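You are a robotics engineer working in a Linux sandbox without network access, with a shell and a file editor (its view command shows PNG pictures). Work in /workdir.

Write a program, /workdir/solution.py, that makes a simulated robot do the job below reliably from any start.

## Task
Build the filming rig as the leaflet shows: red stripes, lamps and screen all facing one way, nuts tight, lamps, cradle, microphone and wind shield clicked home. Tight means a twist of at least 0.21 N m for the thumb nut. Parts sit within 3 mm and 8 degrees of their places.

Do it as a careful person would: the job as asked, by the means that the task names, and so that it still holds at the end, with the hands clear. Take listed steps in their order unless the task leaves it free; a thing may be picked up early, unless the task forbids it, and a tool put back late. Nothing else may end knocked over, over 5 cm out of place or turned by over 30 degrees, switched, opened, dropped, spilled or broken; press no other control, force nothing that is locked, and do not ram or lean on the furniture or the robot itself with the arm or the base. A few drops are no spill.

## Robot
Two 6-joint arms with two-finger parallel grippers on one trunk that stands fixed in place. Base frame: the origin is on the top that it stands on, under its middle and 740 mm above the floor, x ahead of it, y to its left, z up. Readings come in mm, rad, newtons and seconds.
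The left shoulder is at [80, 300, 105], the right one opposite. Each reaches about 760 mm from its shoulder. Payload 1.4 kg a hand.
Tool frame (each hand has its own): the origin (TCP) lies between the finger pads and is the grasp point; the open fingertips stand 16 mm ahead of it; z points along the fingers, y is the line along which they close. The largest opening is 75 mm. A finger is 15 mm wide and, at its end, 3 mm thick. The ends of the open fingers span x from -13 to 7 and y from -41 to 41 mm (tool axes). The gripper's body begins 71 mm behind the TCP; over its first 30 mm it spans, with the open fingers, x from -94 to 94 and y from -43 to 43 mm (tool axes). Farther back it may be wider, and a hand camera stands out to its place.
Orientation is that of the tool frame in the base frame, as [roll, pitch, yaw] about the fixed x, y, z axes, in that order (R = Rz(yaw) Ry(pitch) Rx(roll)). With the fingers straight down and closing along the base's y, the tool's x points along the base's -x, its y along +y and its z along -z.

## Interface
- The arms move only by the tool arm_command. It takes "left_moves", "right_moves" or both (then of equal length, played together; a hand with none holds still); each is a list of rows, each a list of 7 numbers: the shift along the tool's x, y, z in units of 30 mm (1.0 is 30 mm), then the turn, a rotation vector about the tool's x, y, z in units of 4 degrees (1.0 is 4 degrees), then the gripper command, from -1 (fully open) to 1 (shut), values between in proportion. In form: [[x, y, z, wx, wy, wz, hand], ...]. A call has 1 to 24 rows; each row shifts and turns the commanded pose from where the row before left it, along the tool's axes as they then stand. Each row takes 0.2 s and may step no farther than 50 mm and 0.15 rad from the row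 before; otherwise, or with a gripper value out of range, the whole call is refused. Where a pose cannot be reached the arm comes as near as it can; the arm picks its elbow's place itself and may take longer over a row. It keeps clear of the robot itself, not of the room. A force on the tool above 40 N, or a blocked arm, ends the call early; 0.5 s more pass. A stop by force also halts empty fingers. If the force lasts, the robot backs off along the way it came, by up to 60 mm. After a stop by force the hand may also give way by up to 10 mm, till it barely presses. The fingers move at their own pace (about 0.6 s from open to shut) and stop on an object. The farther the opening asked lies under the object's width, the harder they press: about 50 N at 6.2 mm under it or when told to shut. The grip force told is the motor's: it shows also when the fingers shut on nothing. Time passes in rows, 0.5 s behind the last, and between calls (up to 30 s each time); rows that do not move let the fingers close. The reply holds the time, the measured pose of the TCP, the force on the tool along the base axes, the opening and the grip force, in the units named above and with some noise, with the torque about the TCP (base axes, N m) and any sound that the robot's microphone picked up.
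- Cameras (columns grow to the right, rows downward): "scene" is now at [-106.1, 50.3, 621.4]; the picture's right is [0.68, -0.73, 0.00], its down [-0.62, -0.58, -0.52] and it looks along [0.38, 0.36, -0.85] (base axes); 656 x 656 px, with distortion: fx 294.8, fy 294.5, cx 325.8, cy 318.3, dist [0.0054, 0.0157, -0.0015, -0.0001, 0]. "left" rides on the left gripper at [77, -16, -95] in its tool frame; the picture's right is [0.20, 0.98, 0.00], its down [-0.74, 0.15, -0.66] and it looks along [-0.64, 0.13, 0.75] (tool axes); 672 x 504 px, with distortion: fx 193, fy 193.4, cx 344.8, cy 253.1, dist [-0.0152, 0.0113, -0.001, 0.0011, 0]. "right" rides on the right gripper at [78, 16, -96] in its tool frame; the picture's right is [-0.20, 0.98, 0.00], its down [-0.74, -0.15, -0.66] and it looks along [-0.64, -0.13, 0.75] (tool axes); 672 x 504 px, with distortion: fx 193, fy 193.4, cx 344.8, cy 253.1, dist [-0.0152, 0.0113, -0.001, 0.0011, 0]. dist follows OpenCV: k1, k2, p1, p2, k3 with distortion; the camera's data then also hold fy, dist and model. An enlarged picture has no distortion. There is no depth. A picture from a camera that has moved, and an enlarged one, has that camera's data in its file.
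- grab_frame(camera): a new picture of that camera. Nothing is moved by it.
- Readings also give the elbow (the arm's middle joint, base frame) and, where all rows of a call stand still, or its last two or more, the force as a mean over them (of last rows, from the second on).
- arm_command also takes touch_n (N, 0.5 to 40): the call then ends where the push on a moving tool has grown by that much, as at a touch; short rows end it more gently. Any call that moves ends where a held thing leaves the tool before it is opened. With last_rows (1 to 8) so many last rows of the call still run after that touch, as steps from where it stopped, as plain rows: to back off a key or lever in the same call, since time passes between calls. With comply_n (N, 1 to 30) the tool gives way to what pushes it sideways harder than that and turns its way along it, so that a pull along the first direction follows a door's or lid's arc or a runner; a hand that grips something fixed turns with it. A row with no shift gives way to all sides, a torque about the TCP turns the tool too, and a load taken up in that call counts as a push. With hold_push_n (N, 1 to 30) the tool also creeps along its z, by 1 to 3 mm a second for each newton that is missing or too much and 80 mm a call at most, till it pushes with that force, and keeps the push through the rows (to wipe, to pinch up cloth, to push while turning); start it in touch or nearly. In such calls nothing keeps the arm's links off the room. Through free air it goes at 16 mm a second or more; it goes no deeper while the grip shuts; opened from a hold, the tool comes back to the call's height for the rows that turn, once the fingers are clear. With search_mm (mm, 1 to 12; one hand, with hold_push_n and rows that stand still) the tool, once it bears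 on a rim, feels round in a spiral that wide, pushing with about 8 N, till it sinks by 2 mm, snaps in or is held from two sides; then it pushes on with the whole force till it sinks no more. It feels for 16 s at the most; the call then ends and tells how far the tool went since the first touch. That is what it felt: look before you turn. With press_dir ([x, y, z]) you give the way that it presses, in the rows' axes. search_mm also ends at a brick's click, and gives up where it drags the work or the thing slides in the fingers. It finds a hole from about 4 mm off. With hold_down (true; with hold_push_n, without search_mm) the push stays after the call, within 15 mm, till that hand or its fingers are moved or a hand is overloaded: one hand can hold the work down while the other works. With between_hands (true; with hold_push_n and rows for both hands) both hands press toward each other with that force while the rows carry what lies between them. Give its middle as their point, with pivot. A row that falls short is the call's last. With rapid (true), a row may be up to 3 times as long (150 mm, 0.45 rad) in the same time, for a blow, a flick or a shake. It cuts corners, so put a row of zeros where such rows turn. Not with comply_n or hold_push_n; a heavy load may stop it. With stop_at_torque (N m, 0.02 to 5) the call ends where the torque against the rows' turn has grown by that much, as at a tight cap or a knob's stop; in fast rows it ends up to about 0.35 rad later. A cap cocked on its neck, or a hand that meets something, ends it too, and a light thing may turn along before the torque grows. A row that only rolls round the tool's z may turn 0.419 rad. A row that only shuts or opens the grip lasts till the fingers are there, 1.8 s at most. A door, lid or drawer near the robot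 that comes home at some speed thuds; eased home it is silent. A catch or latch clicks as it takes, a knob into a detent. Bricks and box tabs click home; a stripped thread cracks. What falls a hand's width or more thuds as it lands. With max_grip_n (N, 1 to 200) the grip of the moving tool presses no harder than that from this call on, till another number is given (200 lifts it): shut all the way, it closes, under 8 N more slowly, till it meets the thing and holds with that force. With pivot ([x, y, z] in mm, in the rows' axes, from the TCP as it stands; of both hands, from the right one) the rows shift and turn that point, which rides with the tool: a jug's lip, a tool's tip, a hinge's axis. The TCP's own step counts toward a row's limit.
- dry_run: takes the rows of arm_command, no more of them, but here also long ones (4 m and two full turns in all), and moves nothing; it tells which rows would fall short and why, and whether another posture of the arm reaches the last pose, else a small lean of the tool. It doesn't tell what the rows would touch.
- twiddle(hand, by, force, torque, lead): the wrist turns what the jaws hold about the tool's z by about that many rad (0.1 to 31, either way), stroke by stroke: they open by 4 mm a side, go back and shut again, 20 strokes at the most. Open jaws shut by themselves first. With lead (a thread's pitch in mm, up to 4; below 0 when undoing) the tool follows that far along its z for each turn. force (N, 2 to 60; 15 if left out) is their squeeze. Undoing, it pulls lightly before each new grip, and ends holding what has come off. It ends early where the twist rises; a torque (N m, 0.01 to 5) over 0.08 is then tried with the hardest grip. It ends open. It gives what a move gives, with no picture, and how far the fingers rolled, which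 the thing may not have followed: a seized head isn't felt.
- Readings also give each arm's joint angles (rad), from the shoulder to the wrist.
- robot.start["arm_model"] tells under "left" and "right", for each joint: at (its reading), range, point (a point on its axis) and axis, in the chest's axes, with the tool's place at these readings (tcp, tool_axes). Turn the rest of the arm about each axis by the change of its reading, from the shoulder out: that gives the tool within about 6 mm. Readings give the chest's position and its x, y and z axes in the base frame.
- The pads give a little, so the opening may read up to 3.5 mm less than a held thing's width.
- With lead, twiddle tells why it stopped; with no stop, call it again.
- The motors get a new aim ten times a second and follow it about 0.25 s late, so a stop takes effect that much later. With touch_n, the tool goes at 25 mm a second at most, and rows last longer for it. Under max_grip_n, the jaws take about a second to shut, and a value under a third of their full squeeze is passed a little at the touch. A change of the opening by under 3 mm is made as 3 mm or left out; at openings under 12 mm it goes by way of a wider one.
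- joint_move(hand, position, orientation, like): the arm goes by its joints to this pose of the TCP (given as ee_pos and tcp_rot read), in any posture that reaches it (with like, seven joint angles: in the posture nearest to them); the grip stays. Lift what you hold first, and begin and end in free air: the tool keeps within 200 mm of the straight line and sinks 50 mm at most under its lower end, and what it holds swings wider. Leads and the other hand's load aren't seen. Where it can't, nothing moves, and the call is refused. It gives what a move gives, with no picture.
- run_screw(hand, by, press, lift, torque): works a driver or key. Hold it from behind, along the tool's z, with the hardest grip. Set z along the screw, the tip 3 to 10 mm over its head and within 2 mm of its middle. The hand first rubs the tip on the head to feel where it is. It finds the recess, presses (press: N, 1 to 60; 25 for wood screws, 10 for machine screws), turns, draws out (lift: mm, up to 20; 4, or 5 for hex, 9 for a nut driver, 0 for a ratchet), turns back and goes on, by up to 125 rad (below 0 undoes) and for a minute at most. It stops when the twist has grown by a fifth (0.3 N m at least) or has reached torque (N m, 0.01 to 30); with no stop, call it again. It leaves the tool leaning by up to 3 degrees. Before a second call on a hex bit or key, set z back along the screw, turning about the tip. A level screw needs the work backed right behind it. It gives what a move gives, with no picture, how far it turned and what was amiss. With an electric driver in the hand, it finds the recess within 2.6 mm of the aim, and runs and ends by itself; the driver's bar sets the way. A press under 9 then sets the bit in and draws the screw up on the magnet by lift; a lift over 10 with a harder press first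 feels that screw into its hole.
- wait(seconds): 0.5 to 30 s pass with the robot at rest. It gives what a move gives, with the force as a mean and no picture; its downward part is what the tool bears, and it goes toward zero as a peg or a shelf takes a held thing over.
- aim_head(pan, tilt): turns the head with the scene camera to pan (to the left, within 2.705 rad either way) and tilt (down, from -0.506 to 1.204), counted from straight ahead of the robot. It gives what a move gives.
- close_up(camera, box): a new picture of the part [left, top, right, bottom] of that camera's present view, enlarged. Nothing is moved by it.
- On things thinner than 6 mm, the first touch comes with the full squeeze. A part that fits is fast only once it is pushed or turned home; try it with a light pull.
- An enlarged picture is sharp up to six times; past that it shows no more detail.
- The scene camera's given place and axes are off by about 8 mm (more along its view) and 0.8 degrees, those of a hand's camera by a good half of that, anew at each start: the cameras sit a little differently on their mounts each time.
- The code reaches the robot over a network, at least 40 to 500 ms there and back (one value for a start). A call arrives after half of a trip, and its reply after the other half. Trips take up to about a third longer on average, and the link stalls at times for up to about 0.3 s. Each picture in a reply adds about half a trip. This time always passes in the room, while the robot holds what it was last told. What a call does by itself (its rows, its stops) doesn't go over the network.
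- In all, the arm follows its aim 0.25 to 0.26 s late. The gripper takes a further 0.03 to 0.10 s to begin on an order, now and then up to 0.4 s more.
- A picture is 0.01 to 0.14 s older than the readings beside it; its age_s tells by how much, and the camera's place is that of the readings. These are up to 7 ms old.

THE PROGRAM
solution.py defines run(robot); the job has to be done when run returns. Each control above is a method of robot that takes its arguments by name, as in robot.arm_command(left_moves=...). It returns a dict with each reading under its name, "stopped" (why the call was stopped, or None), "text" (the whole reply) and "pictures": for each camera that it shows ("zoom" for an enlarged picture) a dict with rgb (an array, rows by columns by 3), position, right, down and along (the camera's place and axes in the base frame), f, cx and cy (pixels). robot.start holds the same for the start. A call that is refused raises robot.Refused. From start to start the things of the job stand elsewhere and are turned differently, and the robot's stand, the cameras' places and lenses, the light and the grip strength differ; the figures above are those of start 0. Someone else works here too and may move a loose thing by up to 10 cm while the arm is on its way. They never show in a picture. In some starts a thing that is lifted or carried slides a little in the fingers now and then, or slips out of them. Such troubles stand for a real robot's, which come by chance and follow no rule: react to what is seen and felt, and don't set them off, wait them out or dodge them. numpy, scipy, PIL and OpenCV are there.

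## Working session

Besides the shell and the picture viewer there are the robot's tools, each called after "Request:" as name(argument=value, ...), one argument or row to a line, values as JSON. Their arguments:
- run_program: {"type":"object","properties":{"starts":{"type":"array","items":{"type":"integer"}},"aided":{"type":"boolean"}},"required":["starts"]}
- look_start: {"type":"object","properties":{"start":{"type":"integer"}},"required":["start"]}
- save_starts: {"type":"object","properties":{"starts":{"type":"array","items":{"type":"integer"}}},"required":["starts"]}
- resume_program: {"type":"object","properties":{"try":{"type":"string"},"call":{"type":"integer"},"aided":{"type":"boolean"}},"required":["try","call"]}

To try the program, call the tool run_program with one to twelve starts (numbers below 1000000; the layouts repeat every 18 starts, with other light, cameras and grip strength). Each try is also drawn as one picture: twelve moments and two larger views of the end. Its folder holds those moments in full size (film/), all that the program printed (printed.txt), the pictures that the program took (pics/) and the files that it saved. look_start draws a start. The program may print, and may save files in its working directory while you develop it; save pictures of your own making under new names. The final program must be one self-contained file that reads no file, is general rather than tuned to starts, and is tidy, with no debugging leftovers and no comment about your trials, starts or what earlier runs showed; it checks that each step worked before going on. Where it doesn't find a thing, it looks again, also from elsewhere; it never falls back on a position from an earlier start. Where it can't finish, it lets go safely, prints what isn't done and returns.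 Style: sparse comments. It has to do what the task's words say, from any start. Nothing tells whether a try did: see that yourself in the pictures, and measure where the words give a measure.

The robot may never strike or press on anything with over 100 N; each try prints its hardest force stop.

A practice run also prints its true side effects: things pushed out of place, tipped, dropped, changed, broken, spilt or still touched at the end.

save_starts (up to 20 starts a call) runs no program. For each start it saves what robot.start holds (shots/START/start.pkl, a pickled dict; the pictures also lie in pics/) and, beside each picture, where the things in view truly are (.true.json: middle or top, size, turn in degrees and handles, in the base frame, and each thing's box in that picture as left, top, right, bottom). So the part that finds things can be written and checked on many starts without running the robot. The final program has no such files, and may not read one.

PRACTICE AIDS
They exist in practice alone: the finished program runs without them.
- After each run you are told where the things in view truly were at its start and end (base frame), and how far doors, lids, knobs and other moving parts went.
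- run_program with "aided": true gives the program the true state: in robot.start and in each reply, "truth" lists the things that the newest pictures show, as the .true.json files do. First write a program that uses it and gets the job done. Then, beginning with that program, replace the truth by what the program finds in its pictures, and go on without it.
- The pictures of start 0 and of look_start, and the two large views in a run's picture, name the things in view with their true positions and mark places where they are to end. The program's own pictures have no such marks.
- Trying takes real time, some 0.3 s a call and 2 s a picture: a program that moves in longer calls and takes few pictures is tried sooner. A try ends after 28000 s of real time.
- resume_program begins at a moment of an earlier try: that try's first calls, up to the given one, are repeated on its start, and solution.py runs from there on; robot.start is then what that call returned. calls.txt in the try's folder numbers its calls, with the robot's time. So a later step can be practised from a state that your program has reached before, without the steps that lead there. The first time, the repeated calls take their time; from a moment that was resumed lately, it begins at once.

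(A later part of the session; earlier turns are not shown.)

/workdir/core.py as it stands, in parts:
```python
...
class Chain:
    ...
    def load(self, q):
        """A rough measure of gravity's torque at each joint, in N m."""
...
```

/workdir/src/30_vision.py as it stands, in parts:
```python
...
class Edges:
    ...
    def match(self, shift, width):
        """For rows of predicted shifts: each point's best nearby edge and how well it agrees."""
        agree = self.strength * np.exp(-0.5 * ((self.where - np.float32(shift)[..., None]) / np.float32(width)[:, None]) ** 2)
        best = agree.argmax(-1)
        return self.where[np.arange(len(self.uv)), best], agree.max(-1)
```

View /tmp/s1.png

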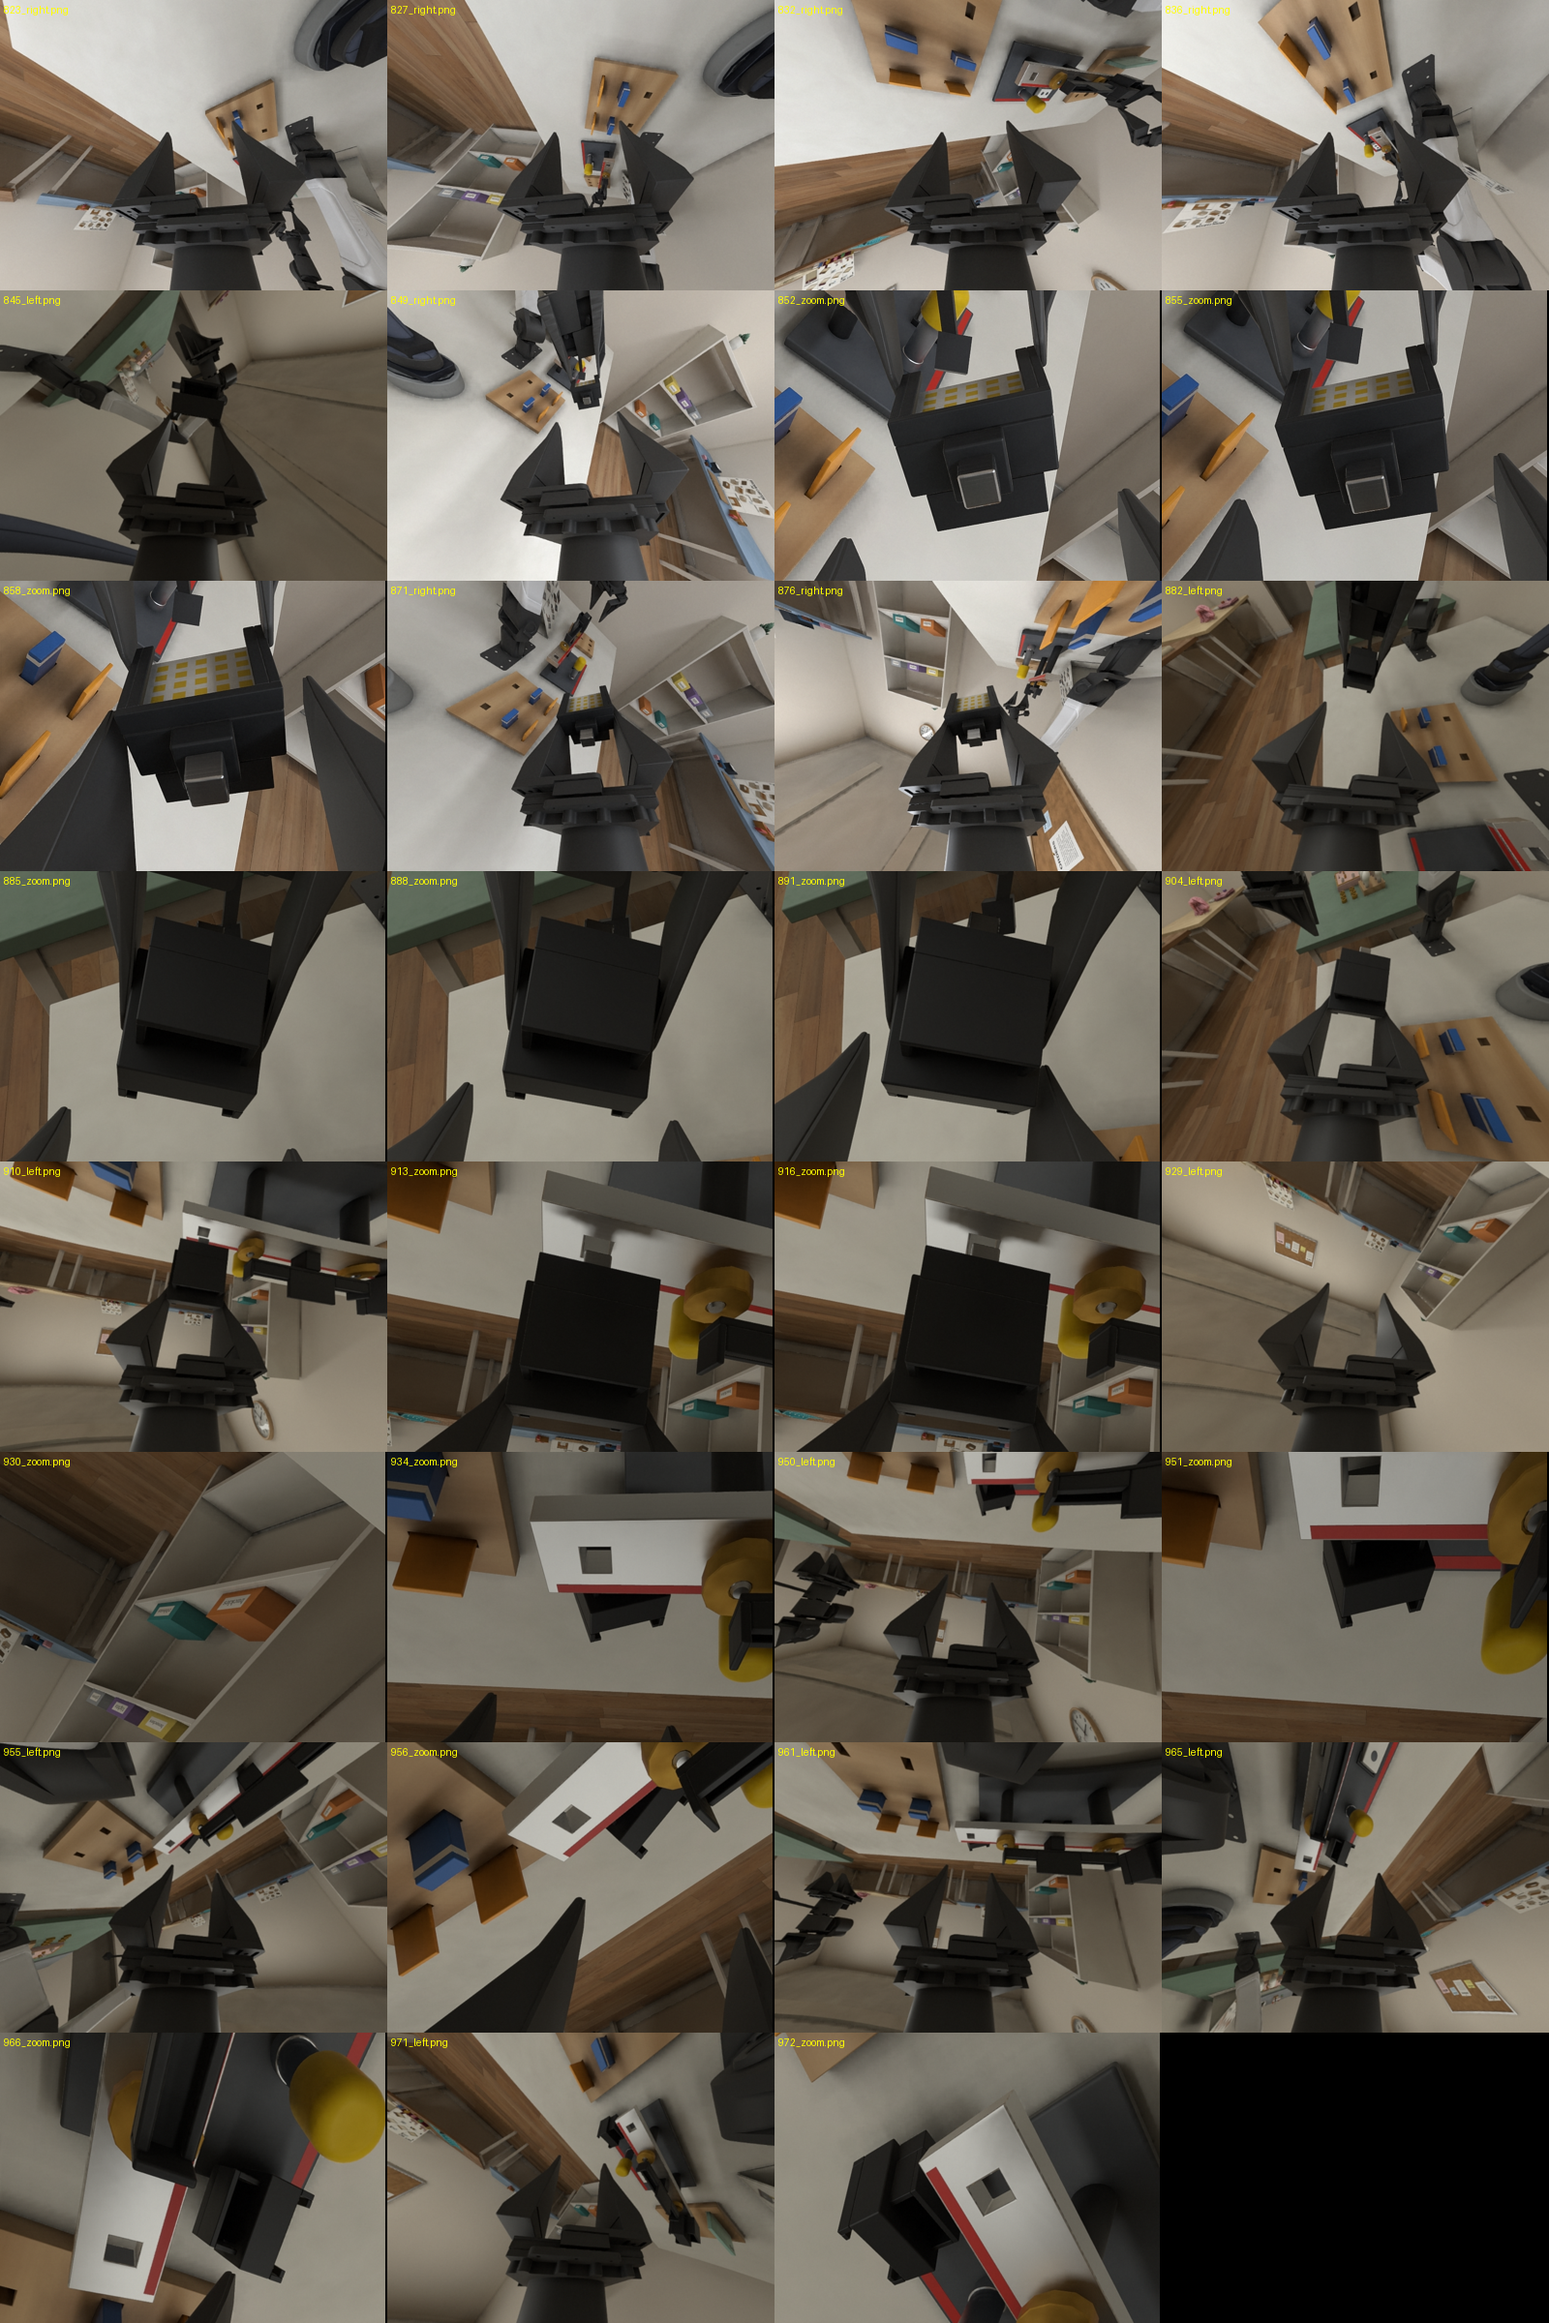

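```bash
cd /workdir && for n in 904_left 910_left 913_zoom 916_zoom 929_left 934_zoom 950_left; do echo $n $(cat runs/037_start2016/pics/$n.json | tr -d '\n ' | cut -c1-420); done; ls runs/037_start2016/film; sed -n 848,1146p solution.py
```

```text
904_left {"position":[333.6,73.3,261.2],"right":[-0.968,0.1792,-0.1759],"down":[0.2383,0.8759,-0.4194],"along":[0.0789,-0.4479,-0.8907],"f":193.0,"cx":344.8,"cy":253.1,"fy":193.4,"dist":[-0.0152,0.0113,-0.001,0.0011,0],"model":"radial","age_s":0.052}
910_left {"position":[90.8,257.8,205.6],"right":[-0.1494,0.9881,-0.0377],"down":[0.1986,0.0673,0.9778],"along":[0.9686,0.1386,-0.2063],"f":193.0,"cx":344.8,"cy":253.1,"fy":193.4,"dist":[-0.0152,0.0113,-0.001,0.0011,0],"model":"radial","age_s":0.056}
913_zoom {"position":[93.1,257.1,197.0],"right":[-0.1501,0.988,-0.0363],"down":[0.1997,0.0662,0.9776],"along":[0.9683,0.1395,-0.2073],"f":481.5,"cx":346.2,"cy":458.4,"age_s":0.03}
916_zoom {"position":[93.3,257.7,192.9],"right":[-0.148,0.9884,-0.0365],"down":[0.1937,0.0651,0.979],"along":[0.9698,0.1378,-0.201],"f":496.4,"cx":346.5,"cy":455.9,"age_s":0.028}
929_left {"position":[172.0,229.3,202.2],"right":[-0.0436,0.9479,-0.3156],"down":[-0.4534,0.2627,0.8517],"along":[0.8902,0.1802,0.4184],"f":193.0,"cx":344.8,"cy":253.1,"fy":193.4,"dist":[-0.0152,0.0113,-0.001,0.0011,0],"model":"radial","age_s":0.026}
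934_zoom {"position":[87.6,288.1,236.2],"right":[0.0889,0.9952,-0.039],"down":[0.3893,0.0013,0.9211],"along":[0.9168,-0.0971,-0.3873],"f":615.2,"cx":361.7,"cy":555.7,"age_s":0.024}
950_left {"position":[110.4,281.7,246.3],"right":[0.1043,0.9898,-0.0972],"down":[0.2114,0.0734,0.9747],"along":[0.9718,-0.1221,-0.2016],"f":193.0,"cx":344.8,"cy":253.1,"fy":193.4,"dist":[-0.0152,0.0113,-0.001,0.0011,0],"model":"radial","age_s":0.029}
00_0s.png
01_60s.png
02_109s.png
03_177s.png
04_280s.png
05_433s.png
06_598s.png
07_779s.png
08_967s.png
09_1194s.png
10_1475s.png
11_1789s.png
class Trouble(Exception):
    """A step that did not work."""


class Lost(Trouble):
    """A thing that no search has found."""


def tool_pose(point, heading, tilt):
    """Fingers down, leaning by tilt toward the heading; the camera is on the side behind."""
    return frame(point, rot(EZ * heading * DEG) @ rot(-EY * tilt * DEG) @ np.diag([-1.0, 1, -1]))


def cloud(bodies, T):
    """Points on the skin of some bodies, in the frame T."""
    return np.vstack([apply(inv(T) @ b.pose, b.shape.skin) for b in bodies])


class Obstacles:
    def __init__(self, bodies, T=frame()):
        self.items = []
        for b in bodies:
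            corners = apply(inv(T), b.corners)
            self.items.append((inv(b.pose) @ T, b.shape, corners.min(0), corners.max(0)))

    def gap(self, points, most=20.0, table=True):
        """The least distance of some points from these bodies and the table."""
        lo, hi = points.min(0), points.max(0)
        most = min(most, lo[2]) if table else most
        for T, shape, low, high in self.items:
            reach = max(most, 0)
            if (lo < high + reach).all() and (hi > low - reach).all():
                near = ((points > low - reach) & (points < high + reach)).all(1)
                most = min(most, shape.distance(apply(T, points[near]), reach))
        return most


class Arm(Limb):
    """Moves a tool to true poses, as far as the arm's errors are known.

    The joints are springs, so the arm presses by aiming its joints past a target posture.
    """
    STIFFNESS = np.array([80.0, 80, 80, 10, 10, 10])

    def __init__(self, robot, world, side):
        super().__init__(world, Chain(robot.start, side), side)
        self.robot, self.hand, self.width, self.grasp, self.heard, self.sags = robot, -1.0, 0, None, "", False
        self.take(robot.start)
        self.rest()
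        self.home = tool_pose(self.chain.foot + (350, 0, 150), 0, 10)
        self.errand, self.snags = self.pose, []     # the pose it last set out for, and those that have led to trouble

    @property
    def pose(self):
        return self.tool.pose

    @property
    def holds(self):
        return self.squeeze > 1.5 and self.gap > 0.4 * self.width > 0

    def bearing(self, point):
        return np.arctan2(*(point - self.chain.foot)[1::-1]) / DEG

    def rest(self):
        """Takes it that the command is where the tool is."""
        self.aim, self.target, self.trim, self.lead = self.read, self.q, np.zeros(6), np.zeros(6)

    def take(self, reply):
        self.reply, self.read, self.gap = reply, pose_in(reply, self.side), reply[self.side + "_finger_gap"]
        self.squeeze = reply[self.side + "_grasp_force"]
        self.heard += str(reply.get("heard", ""))
        self.update(self.read, reply[self.side + "_joint angles"])
        self.open_to(self.gap)
        self.settled = False

    def pause(self):
        """Reads the arm anew once it has stopped creeping."""
        if not self.settled:
            self.take(self.robot.wait(seconds=0.5))
            self.settled = True

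    def rows(self, poses):
        """The rows that lead the command through some poses."""
        for start, end in pairwise([self.aim, *poses]):
            twist = between(start, end)
            n = int(max(norm(twist[:3]) / 48, norm(twist[3:]) / 0.145)) + 1
            for a, b in pairwise(twisted(start, twist * k / n, start[:3, 3]) for k in range(n + 1)):
                step = inv(a) @ b
                yield [float(v) for v in (*step[:3, 3] / 30, *rotvec(step[:3, :3]) / (4 * DEG), self.hand)]

    def play(self, postures, **options):
        """Runs through postures. Rows that end far above a sagging tool count as blocked, so it goes by the joints."""
        poses = [twisted(T, self.trim, T[:3, 3]) for T in self.chain.forward(np.reshape(postures, (-1, 6)))[0]]
        while self.sags and not options and poses and self.command(poses[:4][-1]):
            self.check(self.reply["stopped"])
            poses = poses[4:]
        rows, self.aim = list(self.rows(poses)), [self.aim, *poses][-1]
        for i in range(0, len(rows), 24):
            try:
                self.take(self.robot.arm_command(**{self.side + "_moves": rows[i:i + 24]}, **options))
                self.check(self.reply["stopped"])
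            except self.robot.Refused as refusal:
                self.check(f"refused: {refusal}")

    def check(self, stopped):
        miss = between(self.aim, self.read)
        self.sags |= bool(self.width and -50 < miss[2] < -max(17, 2 * norm(miss[:2])))
        if reason := "it has slipped out" if self.width and not self.holds else stopped:
            self.rest()
            self.sync()
            raise Trouble(reason)

    def command(self, pose):
        """Sets the robot's command to a pose, by a move of the joints, unless that is refused."""
        angles = Rotation.from_matrix(pose[:3, :3]).as_euler("xyz")
        with suppress(self.robot.Refused):
            self.take(self.robot.joint_move(hand=self.side, position=pose[:3, 3].tolist(), orientation=angles.tolist(),
                                            like=list(self.reply[self.side + "_joint angles"])))
            self.aim = pose
            return True

    def sync(self):
        """Sets the robot's command to the aim anew, since rows only count from the command."""
        self.command(self.aim)

    def aim_fingers(self, gap):
        self.hand = float(np.clip(1 - gap / 37.5, -1, 1))

    def grip(self, gap, width=0, force=200):
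        """Sets the opening; a width is that of a part to be held. A light grip is slow to shut."""
        self.aim_fingers(gap)
        self.width, self.sags = 0, False
        with suppress(Trouble):
            self.play([self.target + self.lead] * (1 if force == 200 else 18), max_grip_n=force)
        self.width, self.trim = width, np.zeros(6)

    def twist(self, axis, point):
        """The torque in N m that the joints' springs bring to bear about an axis; friction takes some."""
        turned = twisted(self.tool_at(self.target), np.r_[0, 0, 0, axis * DEG], point)
        way = (self.joints_for(turned, self.target)[0] - self.target) / DEG
        return self.STIFFNESS * (self.target + self.lead - self.q) @ way

    def follow(self, poses, push=0.0, at=None, **options):
        """Goes through poses close to each other, and ends pressing down at a point with a force."""
        q = self.joints_for(poses, self.target)
        if not np.isfinite(q).all():
            raise Trouble("a pose is out of reach")
        T, points, axes = self.chain.forward(q[-1] + self.bend(q[-1]))
        torque = (np.cross((T[:3, 3] if at is None else at) - points, -EZ * push / 1000) * axes).sum(1)
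        lead = torque / self.STIFFNESS
        steps = max(len(q), int(np.abs(lead - self.lead).max() / (2 * DEG)) + 1)
        q = q[np.minimum(np.arange(steps), len(q) - 1)] + np.linspace(self.lead, lead, steps + 1)[1:]
        self.target, self.lead = q[-1] - lead, lead
        self.play(q, **options)

    def move(self, goal, step=10.0, **options):
        start = self.tool_at(self.target)
        twist = between(start, goal)
        n = int(max(norm(twist[:3]) / step, norm(twist[3:]) / (step * 0.006))) + 1
        self.follow([twisted(start, twist * (k + 1) / n, start[:3, 3]) for k in range(n)], **options)

    def learn(self, most=14.0):
        """Makes up, from the next move on, for what sag and friction have left of a free move."""
        self.pause()
        miss = between(self.read, self.chain.forward(self.target)[0])
        if norm(miss[:3]) > most:
            raise Trouble("something is in the hand's way")
        self.trim = self.trim + 0.7 * miss

    def settle(self, goal, within=0.6, tries=3):
        for _ in range(tries):
            self.move(goal)
            self.learn()
            if norm(between(self.pose, goal)[:3]) < within:
                break

    def travel(self, goal, wary=False):
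        """Goes by the joints to a pose, around all that is known to stand in the way."""
        end, self.errand = self.joints_for(goal)[0], goal
        if self.chain.room(end) < 0:
            raise Trouble("a pose is out of reach")
        berths = [(35, 0.4), (35, 0.12)] * (wary or self.side == "right") + [(22, 0.4), (14, 0.12)]
        if not (path := next(filter(None, (self.route(self.q, end, *berth) for berth in berths)), None)):
            raise Trouble("there is no clear way for the arm")
        legs = [[]]
        for a, b in pairwise(path):
            n = int(1.5 * self.length(a, b) / 36) + 2
            if len(legs[-1]) + n > 24:
                legs.append([])
            t = np.arange(1, n + 1) / n
            legs[-1] += list(a + np.outer(t * t * (3 - 2 * t), b - a))
        self.sync()
        self.target, self.lead = end, np.zeros(6)
        for leg in filter(len, legs):
            self.play(leg)
        self.learn(30)

    def rise(self, by):
        goal = shifted(self.pose, by * EZ)
        self.move(self.leaned(goal, goal[:3, 3]), step=6)

    def draw_back(self, by):
        self.move(self.pose @ frame(-by * EZ), step=6)

    def leaned(self, pose, pivot, axis=None, room=1.5):
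        """The pose, leaned outward about a point as far as the wrist needs to reach it."""
        outward = np.cross(pose[:3, 3] - self.chain.foot, EZ)
        axis = unit(outward if axis is None else axis * (axis @ outward))
        poses = [twisted(pose, np.r_[0, 0, 0, axis * lean * DEG], pivot) for lean in np.r_[0:6:0.5, 6:25]]
        rooms = self.chain.room(self.joints_for(poses))
        return poses[np.argmax(rooms >= min(room, rooms.max()))]

    @cache
    def opened(self, gap):
        """The bare hand at an opening, in the tool's frame: points on its skin, and its solids."""
        hand = [self.tool, self.camera, *self.fingers]
        self.open_to(min(75, gap))
        points, solids = cloud(hand, self.pose), Obstacles(hand, self.pose)
        self.open_to(self.gap)
        return points, solids

    def surroundings(self):
        """Points on the hand, as it is and as it is to open, and on its load, in the tool's frame; and all else."""
        carried = self.world.family(self.tool)
        points = cloud(carried, self.pose)
        if (gap := 37.5 * (1 - self.hand)) > self.gap + 5:
            points = np.vstack([points, self.opened(round(gap))[0]])
        return points, Obstacles([b for b in self.world.known() if b not in carried] + self.world.stand_ins())

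    def clearance(self, pose):
        points, room = self.surroundings()
        return room.gap(apply(pose, points))

    def length(self, a, b):
        """How far the tool goes between two postures, with a turn of one radian as 260 mm."""
        T = self.chain.forward(np.linspace(a, b, 9))[0]
        turns = norm(rotvec(T[1:, :3, :3] @ T[:-1, :3, :3].swapaxes(1, 2)), axis=1)
        return 8 * max(norm(np.diff(T[:, :3, 3], axis=0), axis=1).max(), 260 * turns.max())

    def above(self, q):
        """Ways up or back from a posture, each a list of postures; the tool leans out where it must."""
        T = self.tool_at(q)
        out = unit((T[:3, 3] - self.chain.foot) * (1, 1, 0))
        backs = self.joints_for([T @ frame(-back * EZ) for back in (60, 120)], q)
        backs = [[b] for b in backs[self.chain.room(backs) > 1]]
        ways = [[]]
        for rise in (20, 50, 90, 140, 200):
            poses = [twisted(T, np.r_[rise * EZ + away * out, np.cross(out, EZ) * lean * DEG], T[:3, 3])
                     for away, lean in ((0, 0), (0, 8), (15, 8), (0, 16), (25, 16), (10, 25), (50, 25), (30, 35), (80, 35), (80, 50))]
            found = self.joints_for(poses, q)
            found = found[(self.chain.room(found) > 1) & (self.chain.self_gap(found) > 4)]
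            if len(found):
                ways += [way + [found[0]] for way in ways[:3]]
        return ways + backs + [back + way for back in backs for way in ways[1:] if len(way) == 1][-3:]

    def route(self, start, end, margin, slope):
        """A short way that keeps a margin; from a tight end the gap has to grow with a slope."""
        points, room = self.surroundings()
        ends = self.tool_at(np.array([start, end]))
        tight = np.array([room.gap(apply(T, points), margin + 6) for T in ends]) - 2.5

        @cache
        def slack(a, b):
            q = np.linspace(a, b, int(self.length(a, b) / 10) + 2)
            least = min(0, self.chain.self_gap(q).min() - min(2, self.chain.self_gap(np.array([start, end])).min()))
            for T in self.tool_at(q):
                away, gap = norm(ends[:, :3, 3] - T[:3, 3], axis=1), room.gap(apply(T, points), margin)
                least = min(least, gap - min(margin, *(tight + slope * away)) if gap > min(0, *tight + 1) else -7)
                if least < -6:
                    break
            return least

        paths = [[start, *up, *down[::-1], end] for up in self.above(start) for down in self.above(end)]
        paths.sort(key=lambda path: norm(np.diff(path, axis=0) * (1, 1, 1, 0.6, 0.4, 0.2), axis=1).sum() + 0.05 * len(path))
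        best = -6, None
        for path in paths:
            least = 0
            for a, b in sorted(pairwise(map(tuple, path)), key=lambda leg: norm(np.subtract(*leg))):
                least = min(least, slack(a, b))
                if least <= best[0]:
                    break
            if least > best[0]:
                best = least, path
            if least == 0:
                break
        return best[1]


SIGNS = {
    "base": (12, range(-180, 180, 6), [("grey", (-66, 54), both(126)), ("red", (59, 67), both(124))]),
    **dict.fromkeys(("lamp tray", "phone tray"), (20, range(-90, 90, 6), [("wood", both(81), both(91))])),
    "bar": (14, range(-90, 90, 2), [("red", (13, 18), both(153))]),
    "remote": (18, range(-90, 90, 15), [("grey", both(4), both(4, -11)), ("grey", both(4), both(4, 11))]),
    "nut": (11, [0], [("brass", both(11), both(11))]),
    "shield": (18, [0], [("yellow", both(13), both(13))]),
}
TABLE, CELL = np.array([(-60, -360), (660, 1060)]), 2.0
```

```bash
cd /workdir && sed -n 1300,1590p solution.py
```

```text
        return best[1] is not first


@dataclass(eq=False)
class Grasp:
    pose: np.ndarray        # the tool's, in the part's frame
    width: float
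    cost: float = 0
    drop: float = 0         # how far the part is left to slide home by itself
    final: bool = False     # whether it is meant for setting the part in

    def turned(self, turn):
        return replace(self, pose=frame(yaw=turn) @ self.pose)


@dataclass(eq=False)
class Part:
    """How a kind of part is held and set in."""
    grasps: list            # those that suit its seat
    pinches: list           # (axis, width, points) of all places where it can be held at all
    entry: float            # height over its seat at which it enters what takes it
    turns: tuple = (0,)     # turns about its axis that change nothing
    clicks: bool = False
    soft: bool = False
    rim: float = 0          # how far a wall beside the entry stands higher

    @cache
    def any_grasps(self, shape):
        """All grasps that keep the part ahead of the gripper's body and its camera."""
        grasps = [Grasp(frame(point, np.roll(np.eye(3), axis - 1, 0) @ rot(EY * angle * DEG)) @ frame(-tip * EZ, yaw=flip),
                        width, tip / 6 + norm(np.subtract(point, points[0])) / 60)
                  for axis, width, points in self.pinches for point in points
                  for angle in ANY_TURN for flip in (0, 180) for tip in (0, 6, 10, 13, 15.2)]
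        return [grasp for grasp in grasps if apply(inv(grasp.pose), shape.corners)[:, 2].min() > -66]


def holds(width, points, headings, tilts, drops=(0,)):
    """Earlier points, small tilts and short drops are preferred."""
    return [Grasp(tool_pose(point, heading, tilt), width, 0.6 * rank + abs(tilt) / 12 + drop / 8, drop, True)
            for rank, point in enumerate(points) for heading in headings for tilt in tilts for drop in drops]


def spots(xs, ys, zs):
    return list(product(*map(np.atleast_1d, (xs, ys, zs))))


ANY_TURN, FLATS, ALONG, ACROSS = tuple(range(0, 360, 15)), tuple(range(0, 360, 30)), (0, 180), (-90, 90)
PARTS = {
    "remote": Part(holds(29.5, [(0, 0, 19)], ACROSS, (0, 10, -10, 20)),
                   [(0, 29.5, spots(0, (0, 16, -16), 9)), (1, 49.2, spots(0, 0, 9))], 5.5),
    "microphone": Part(holds(21.8, spots(0, 0, (44, 50)), (0,), (0, 10, 20)),
                       [(1, 21.8, spots(0, 0, (35, 20, 50)))], 12, ANY_TURN, clicks=True),
    "shield": Part(holds(34, [(0, 0, 24)], (0,), (0, 10, 20, 30)),
                   [(1, 34, spots(0, 0, (20, 9, 28)))], 23, ANY_TURN, clicks=True, soft=True),
    "tube": Part(holds(21.8, spots(0, 0, (50, 60)), (0,), range(0, 45, 5), (0, 15, 30)),
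                 [(1, 21.8, spots(0, 0, (40, 15, 65)))], 110, ANY_TURN),
    "bar": Part(holds(35.6, spots(0, (0, 25, -25, 45, -45, 60, -60), 19), ACROSS, range(-10, 25, 5)),
                [(0, 35.6, spots(0, (0, 45, -45), 7)), (2, 14, spots(0, (30, -30), 7))], 30),
    "nut": Part(holds(29, spots(0, 0, (19, 17)), (0,), range(0, 50, 5), (8,)), [(1, 29, spots(0, 0, 10))], 16.5, FLATS),
    "cradle": Part(holds(59.8, [(-7, 0, 69), (-8, 0, 72)], ALONG, range(-10, 45, 5))
                   + holds(19.6, [(0, 0, 34)], ACROSS, range(-20, 35, 5)),
                   [(0, 19.6, spots(0, 0, 24)), (1, 19.6, spots(0, 0, 22)), (1, 59.8, spots(-7, 0, 66)),
                    (0, 17.2, spots(0, (40, -40, 62, -62), 42)), (2, 15.5, spots(-5, (45, -45), 44))], 12, clicks=True),
    "lamp": Part(holds(53.6, spots(0, 0, (52, 58, 46, 64)) + [(6, 0, 64)], ALONG, range(-10, 45, 5)),
                 [(1, 53.6, spots((3, -4, 10), 0, (47, 32, 62))), (0, 35.7, spots(-8, 0, (42, 52))),
                  (2, 49.6, spots(0, (18, -18), 47)), (1, 18, spots(0, 0, 17))], 12, clicks=True),
    "battery": Part(holds(35.6, [(-1, 0, 51), (0, 0, 45)], ALONG, range(-10, 55, 5), (0, 4, 11))
                    + holds(11.7, spots(0, 0, (52, 46)), ACROSS, range(-45, 70, 5), (4, 11)),
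                    [(1, 35.6, spots(0, 0, (27, 10, 44))), (0, 11.7, spots(0, (0, 9, -9), (27, 10, 44))),
                     (2, 53.9, spots(0, 0, 27))], 28, rim=10),
    "filter": Part(holds(45.6, spots(-2, 0, (55, 48)), ALONG, range(-10, 55, 5), (8, 15))
                   + holds(3.4, spots(0, 0, (57, 50)), ACROSS, range(-45, 70, 5), (8, 15)),
                   [(1, 45.6, spots(0, 0, (31, 12, 50))), (0, 3.4, spots(0, (0, 13, -13), (31, 10, 52))),
                    (2, 61.9, spots(0, 0, 31))], 46),
    "phone": Part(holds(8.4, spots(0, (0, 20, -20, 45, -45, 58, -58), (56, 42)), ACROSS, range(-45, 80, 5)),
                  [(0, 8.4, spots(0, (0, 30, -30, 56, -56), (54, 17))), (2, 70.6, spots(0, (0, 28, -28), 35.3))], 19, rim=15),
}
MEETINGS = [(340, 0, 180), (320, -60, 200), (380, 60, 160), (300, 20, 240)]
FAR = 65    # how far short of a part the other hand first stops, its errors being unknown there


def strain(arm, goals, slack=0):
    """How awkward pairs of tool poses are, each a grasp and the way out of it; inf where out of reach."""
    costs, likely = np.full(len(goals), np.inf), goals[:, 0, 2, 2] < 0.3
    if likely.any():
        q = arm.joints_for(goals[likely]).reshape(-1, 2, 6)
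        room, gap = arm.chain.room(q), np.nan_to_num(arm.chain.self_gap(q), nan=-99).min(1)
        fits = (room[:, 0] + slack > 1.5) & (room[:, 1] + slack > -1.5) & (gap + slack > 3)
        room = room.min(1)
        cost = (12 - room).clip(0) / 4 + (2 - room).clip(0) + (20 - gap).clip(0) / 10 + np.abs(q[..., 5]).max(1) ** 2 / 3
        cost += np.abs(q[:, 0, 4] - np.pi / 2)
        for snag in arm.snags:
            cost += 4 * (np.abs((goals[likely, 0] - snag) * (300, 300, 300, 1)).max((1, 2)) < 110)
        costs[likely] = np.where(fits, cost, np.inf)
    return costs


class Holds:
    """One arm's grasps on a part at one pose, where it is picked up or, with an entry, set in."""

    def __init__(self, arm, body, grasps, pose, entry=None, slack=0):
        self.arm, self.body, self.grasps, self.pose, self.entry, self.slack = arm, body, grasps, pose, entry, slack
        self.room = Obstacles(arm.world.things(but=body))
        goals = [[shifted(pose @ grasp.pose, rise * EZ) for rise in self.rises(grasp)[::2]] for grasp in grasps]
        self.floor = strain(arm, np.reshape(goals, (-1, 2, 4, 4)), slack) + [grasp.cost / 2 for grasp in grasps]

    def rises(self, grasp):
        return (0, 45, 15) if self.entry is None else (grasp.drop, (grasp.drop + self.entry) / 2, self.entry + 3)

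    def cost(self, k):
        grasp = self.grasps[k]
        points = apply(grasp.pose, self.arm.opened(grasp.width + (16 if self.entry is None else 8))[0])
        gap = min(self.room.gap(apply(self.pose, points) + rise * EZ, 8) for rise in self.rises(grasp))
        if self.entry is None:
            gap = min(gap, *(self.body.shape.distance(points + rise * self.pose[2, :3], 8) + 2 for rise in (0, 15)))
        return self.floor[k] + (8 - gap) / 4 + max(0, 3 - gap) if gap + self.slack > 0.8 else np.inf

    def best(self, among):
        """The least cost among some of the grasps, and which one has it."""
        best = np.inf, -1
        for k in sorted(among, key=self.floor.__getitem__):
            if self.floor[k] >= best[0]:
                break
            best = min(best, (self.cost(k), k))
        return best


def variants(part):
    """A part's grasps in all of its turns, and the indices of each one's turns."""
    grasps = [grasp.turned(turn) for grasp in part.grasps for turn in part.turns]
    return grasps, np.arange(len(grasps)).reshape(len(part.grasps), -1)


def choose_grasp(arm, body, end):
    """The grasp that serves both ends of a part's way best, if there is one."""
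    part = PARTS[body.kind]
    grasps, groups = variants(part)
    ends = Holds(arm, body, grasps, body.pose), Holds(arm, body, grasps, end, part.entry)
    floor = sum(holds.floor[groups].min(1) for holds in ends)
    best = np.inf, None
    for group in np.argsort(floor):
        if floor[group] >= best[0]:
            break
        (pick_cost, k), (place_cost, _) = (holds.best(groups[group]) for holds in ends)
        if pick_cost + place_cost < best[0]:
            best = pick_cost + place_cost, grasps[k]
    return best[1]


def unlike(grasps, count, usable):
    """The first usable grasps that differ from each other."""
    found, poses = [], np.zeros((0, 4, 4))
    for grasp in grasps:
        if len(found) < count and (np.abs((poses - grasp.pose) * (25, 25, 25, 1)).max((1, 2)) > 9).all():
            if grasp := usable(grasp):
                found.append(grasp)
                poses = np.vstack([poses, grasp.pose[None]])
    return found


def stand_off(body, grasp):
    """How far a hand has to draw back from a grasp for its fingertips to clear the part."""
    points = apply(inv(grasp.pose), body.shape.skin)
    return 20 - points[np.abs(points[:, 0]) < 25, 2].min()


class Relay:
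    """Plans how a part passes from hand to hand till one of them can set it in."""

    def __init__(self, arms, body, end, margin):
        self.other, self.body, self.part, self.end = dict(zip(arms, arms[::-1])), body, PARTS[body.kind], end
        self.room, self.margin, self.meetings_left = Obstacles(arms[0].world.things(but=body)), margin, 80
        self.grasps = self.part.any_grasps(SHAPES[body.kind])

    def from_table(self):
        """The arm that is to pick the part up, and its grasp; None if there is no way."""
        for hops in (1, 2):
            for arm in reversed(self.other):
                if link := self.link(arm, self.picks(arm), hops):
                    return arm, link[0]

    def from_hand(self, arm, grasp):
        """The other hand's grasp, and the part's pose where they meet; None if there is no way."""
        if link := self.link(arm, (grasp,), 1) or self.link(arm, (grasp,), 2):
            return link[1:]

    @cache
    def picks(self, arm):
        up = self.body.pose[2, :3]
        grasps = [grasp.turned(turn) for turn in self.part.turns for axis in [up @ rot(EZ * turn * DEG)]
                  for grasp in self.grasps if axis @ grasp.pose[:3, 2] < -0.65 and abs(axis @ grasp.pose[:3, 1]) < 0.5]
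        grasps = [replace(g, cost=2 * g.cost + 8 * abs(up @ g.pose[:3, 1]) + 5 * (1 + up @ g.pose[:3, 2])) for g in grasps]
        holds = Holds(arm, self.body, grasps, self.body.pose)
        index = {grasps[k]: k for k in np.argsort(holds.floor) if holds.floor[k] < np.inf}
        return tuple(unlike(index, 25, lambda g: (cost := holds.cost(index[g])) < np.inf and replace(g, cost=cost)))

    @cache
    def middles(self, arm):
        grasps = sorted((g for g in self.grasps if g.cost < 2.2), key=lambda g: g.cost)
        grasps = unlike(grasps, 250, lambda g: self.slides_off(arm, g) and g)
        return [grasp.turned(turn) for grasp in grasps for turn in self.part.turns if turn in (0, 30, 60, 90, 120, 150)]

    @cache
    def ends(self, arm):
        grasps, groups = variants(self.part)
        holds = Holds(arm, self.body, grasps, self.end, self.part.entry)
        rated = [replace(grasp, cost=holds.best(group)[0]) for grasp, group in zip(self.part.grasps, groups)]
        return [grasp.turned(turn) for grasp in rated if grasp.cost < np.inf for turn in self.part.turns if turn % 30 == 0]

    @cache
    def link(self, giver, givens, hops):
        """The best grasp to pass on, the one to take the part with, and the part's pose meanwhile."""
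        taker = self.other[giver]
        takens = self.ends(taker) if hops == 1 else self.middles(taker) if self.ends(giver) else []
        if not givens or not takens:
            return None
        a, b = (np.array([[*apply(g.pose, (-25, 0, -100)), g.cost] for g in grasps]) for grasps in (givens, takens))
        apart = norm(a[:, None, :3] - b[:, :3], axis=2)
        costs = np.where(apart > 110, a[:, 3:] + 1.5 * b[:, 3] + (190 - apart).clip(0) / 25, np.inf)
        for k in np.argsort(costs, None)[:min(1500, np.isfinite(costs).sum())]:
            given, taken = givens[k // len(b)], takens[k % len(b)]
            if self.get_along(giver, given, taker, taken) and (hops == 1 or self.link(taker, (taken,), 1)):
                if (pose := self.meeting(giver, given, taker, taken)) is not None:
                    return given, taken, pose

    @cache
    def slides_off(self, arm, grasp):
        points = arm.opened(grasp.width + 16)[0]
        return all(self.body.shape.distance(apply(grasp.pose, points - back * EZ), 3) > 1.5 for back in (0, 15, 30))

    def get_along(self, giver, given, taker, taken):
        """Whether one hand can come and the other one go without touching."""
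        if not (self.slides_off(giver, given) and self.slides_off(taker, taken)):
            return False
        T = inv(given.pose) @ taken.pose

        def apart(margin, coming, going, taker_open=16, giver_open=12):
            points = apply(T, taker.opened(taken.width + taker_open)[0] - coming * EZ) + going * EZ
            return giver.opened(given.width + giver_open)[1].gap(points, margin, table=False) >= margin

        return (all(apart(self.margin, *step) for step in ((0, 0), (15, 0), (0, 15), (35, 0), (0, 35)))
                and all(apart(2, *step) for step in ((0, 0, 0, 0), (0, 0, 16, 0), (15, 0, 16, 0), (0, 0, 0, 12), (0, 15, 0, 12)))
                and apart(25, stand_off(self.body, taken) + FAR, 0))

    def meeting(self, giver, given, taker, taken):
        self.meetings_left -= 1
        if self.meetings_left < 0:
            return None
        poses = self.offers(giver) @ frame(R=given.pose[:3, :3].T) @ frame(-(given.pose[:3, 3] + taken.pose[:3, 3]) / 2)
        costs, hands = np.zeros(len(poses)), [cloud([self.body], self.body.pose)]
        for arm, grasp, away in ((taker, taken, FAR), (giver, given, 15)):
            way = np.array([grasp.pose, grasp.pose @ frame(-(stand_off(self.body, grasp) + away) * EZ)])
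            left = np.isfinite(costs)
            costs[left] += strain(arm, poses[left, None] @ way, -8)
            hands += [apply(T, arm.opened(grasp.width + 16)[0]) for T in way]
        hands = np.vstack(hands)
        for k in np.argsort(costs)[:min(60, np.isfinite(costs).sum())]:
            if self.room.gap(apply(poses[k], hands), 25) >= 25:
                return poses[k]

    @cache
    def offers(self, arm):
        return np.array([tool_pose(point, arm.bearing(np.array(point)) + swing, tilt) @ frame(yaw=roll)
                         for point in MEETINGS for swing in range(-60, 61, 20) for tilt in range(0, 106, 15)
                         for roll in range(-100, 101, 25)])


def resting_poses(body):
    """The ways a part can lie or stand on a level top, with its middle over the origin."""
    hulls = [ConvexHull(corners) for _, corners in body.shape.solids]
    centre = np.average([(hull.min_bound + hull.max_bound) / 2 for hull in hulls], 0, [hull.volume for hull in hulls])
    faces, poses = ConvexHull(body.shape.corners).equations, []
    for face in faces:
        down, height = face[:3], -face @ np.r_[centre, 1]
        stable = (faces @ np.r_[centre + (height - 0.01) * down, 1]).max() < 0
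        alike = [abs(T[2, 2] + down[2]) if len(PARTS[body.kind].turns) > 1 else norm(T[2, :3] + down) for T in poses]
        if stable and min(alike, default=1) > 0.2:
            R = Rotation.align_vectors([-EZ], [down])[0].as_matrix()
            poses.append(frame(np.r_[-(R @ body.shape.middle)[:2], -face[3]], R))
    return poses


def way_down(arm, body, grasp, spot, slack=0):
    """The cost of the best way to lay a held part at a spot, low or else upright, and the part's pose there."""
    rests = [frame(yaw=yaw) @ rest for rest in resting_poses(body) for yaw in ANY_TURN]
    costs = [apply(rest, body.shape.middle)[2] / 2 + 24 * (body.top < 45) * (1 - rest[2, 2]) for rest in rests]
    grasps = [Grasp(rest @ grasp.pose, grasp.width, cost) for rest, cost in zip(rests, costs)]
    cost, k = Holds(arm, body, grasps, spot, 20, slack).best(range(len(grasps)))
    return cost, spot @ rests[k]
```

```bash
cd /workdir && ls runs/*/log.pkl | wc -l; cat > /tmp/texts.py <<'EOF'
import pickle, glob, re, collections, sys
seen = collections.Counter(); ex = {}; keys = collections.Counter()
for f in sorted(glob.glob('runs/0[23]*/log.pkl'))[-26:]:
    try: start, rec = pickle.load(open(f, 'rb'))
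    except Exception as e: print(f, e); continue
    for i, (k, kw, r) in enumerate(rec):
        if k not in ('arm_command', 'joint_move'): continue
        for key in r: keys[key] += 1
        for line in r.get('text', '').split('\n'):
            if re.match(r'(left_|right_|time_s|chest|head)', line): continue
            pat = (k, re.sub(r'-?[\d.]+', '#', line)[:200], bool(r.get('stopped')))
            seen[pat] += 1; ex.setdefault(pat, (f, i, line))
for pat, n in seen.most_common(40): print(n, pat[0], pat[2], ex[pat][0], ex[pat][1], '|', ex[pat][2][:330])
print(keys)
EOF
timeout 500 python3 /tmp/texts.py
```

```text
84
9590 arm_command False runs/028_start41/log.pkl 1 | left joints allow a turn about the tool's z of: [3.316, -1.047]
592 arm_command False runs/028_start48/log.pkl 936 | right joints allow a turn about the tool's z of: [2.269, -2.094]
275 arm_command False runs/029_start69/log.pkl 117 | stops so far: 1, the hardest at 40 N
121 arm_command False runs/031_start1007/log.pkl 992 | stops so far: 1
105 joint_move False runs/029_start69/log.pkl 127 | stops so far: 1, the hardest at 40 N
98 joint_move False runs/031_start1007/log.pkl 991 | stops so far: 1
77 arm_command False runs/028_start41/log.pkl 100 | heard: snap
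43 arm_command True runs/028_start41/log.pkl 451 | left joints allow a turn about the tool's z of: [2.094, -2.443]
39 arm_command True runs/028_start41/log.pkl 451 | stopped in row 13 (left hand): the torque grew by the amount asked; the commanded pose is now the measured one
29 arm_command False runs/029_start69/log.pkl 97 | right hand out of reach, approached as far as the arm can: row 4 (row 4: joint 4 at its end (1 is at the shoulder); short by 17.0 mm and 0.07 rad)
17 arm_command True runs/029_start68/log.pkl 579 | right joints allow a turn about the tool's z of: [1.222, -2.793]
15 arm_command True runs/031_start1007/log.pkl 990 | stops so far: 1
15 arm_command True runs/031_start1007/log.pkl 990 | stopped in row 3 (right hand): the arm was blocked; the commanded pose is now the measured one
12 arm_command False runs/029_start54/log.pkl 46 | heard: thud
8 arm_command False runs/029_start57/log.pkl 64 | left hand out of reach, approached as far as the arm can: row 3 (row 3: joint 4 at its end (1 is at the shoulder); short by 19.0 mm and 0.105 rad)
4 arm_command True runs/028_start49/log.pkl 325 | stopped in row 8 (left hand): the held thing left the tool; the commanded pose is now the measured one
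4 arm_command False runs/029_start69/log.pkl 658 | right hand out of reach, approached as far as the arm can: row 18 (row 18: the arm would meet the other arm; short by 5.0 mm and 0.017 rad)
2 joint_move True runs/029_start55/log.pkl 367 | stopped (left hand): the held thing left the tool; the commanded pose is now the measured one
1 arm_command False runs/028_start52/log.pkl 810 | the left forearm leant on something, up to 7 N
1 arm_command True runs/029_start68/log.pkl 579 | stopped in row 20 (right hand): the held thing left the tool; the commanded pose is now the measured one
1 arm_command True runs/029_start69/log.pkl 116 | right hand out of reach, approached as far as the arm can: row 3 (row 3: joint 4 at its end (1 is at the shoulder); short by 7.0 mm and 0.017 rad)
1 arm_command True runs/029_start69/log.pkl 116 | stops so far: 1, the hardest at 40 N
1 arm_command True runs/029_start69/log.pkl 116 | stopped in row 3 (right hand): the force on the tool passed its limit at 40 N (the readings are from after the stop); the commanded pose is now the measured one
1 arm_command False runs/029_start69/log.pkl 682 | heard: pop
1 arm_command False runs/029_start69/log.pkl 739 | left hand out of reach, approached as far as the arm can: row 5 (row 5: the arm can't take that pose from this posture; short by 4.0 mm and 0.07 rad)
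Counter({'stopped': 12514, 'text': 12514, 'time_s': 12514, 'left_ee_pos': 12514, 'left_tcp_rot': 12514, 'left_force': 12514, 'left_torque': 12514, 'left_finger_gap': 12514, 'left_grasp_force': 12514, 'left_joint angles': 12514, 'left_elbow': 12514, 'right_ee_pos': 12514, 'right_tcp_rot': 12514, 'right_force': 12514, 'right_torque': 12514, 'right_finger_gap': 12514, 'right_grasp_force': 12514, 'right_joint angles': 12514, 'right_elbow': 12514, 'chest position': 12514, 'chest axes': 12514, 'head pan, tilt': 12514, 'truth': 12514, 'pictures': 12514, "left joints allow a turn about the tool's z of": 9633, 'left_mean force': 1625, 'right_mean force': 1625, 'stops so far': 615, "right joints allow a turn about the tool's z of": 609, 'heard': 90, 'right hand out of reach, approached as far as the arm can': 34, 'stopped in row 15 (left hand)': 14, 'stopped in row 14 (left hand)': 11, 'left hand out of reach, approached as far as the arm can': 9, 'stopped in row 3 (right hand)': 9, 'stopped in row 13 (left hand)': 7, 'stopped in row 16 (left hand)': 4, 'stopped in row 12 (left hand)': 3, 'stopped in row 4 (right hand)': 3, 'stopped (left hand)': 2, 'stopped in row 2 (right hand)': 2, 'stopped in row 8 (left hand)': 1, 'the left forearm leant on something, up to 7 N': 1, 'stopped in row 4 (left hand)': 1, 'stopped in row 6 (left hand)': 1, 'stopped in row 7 (left hand)': 1, 'stopped in row 20 (right hand)': 1, 'stopped in row 1 (right hand)': 1, 'stopped in row 6 (right hand)': 1})
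```

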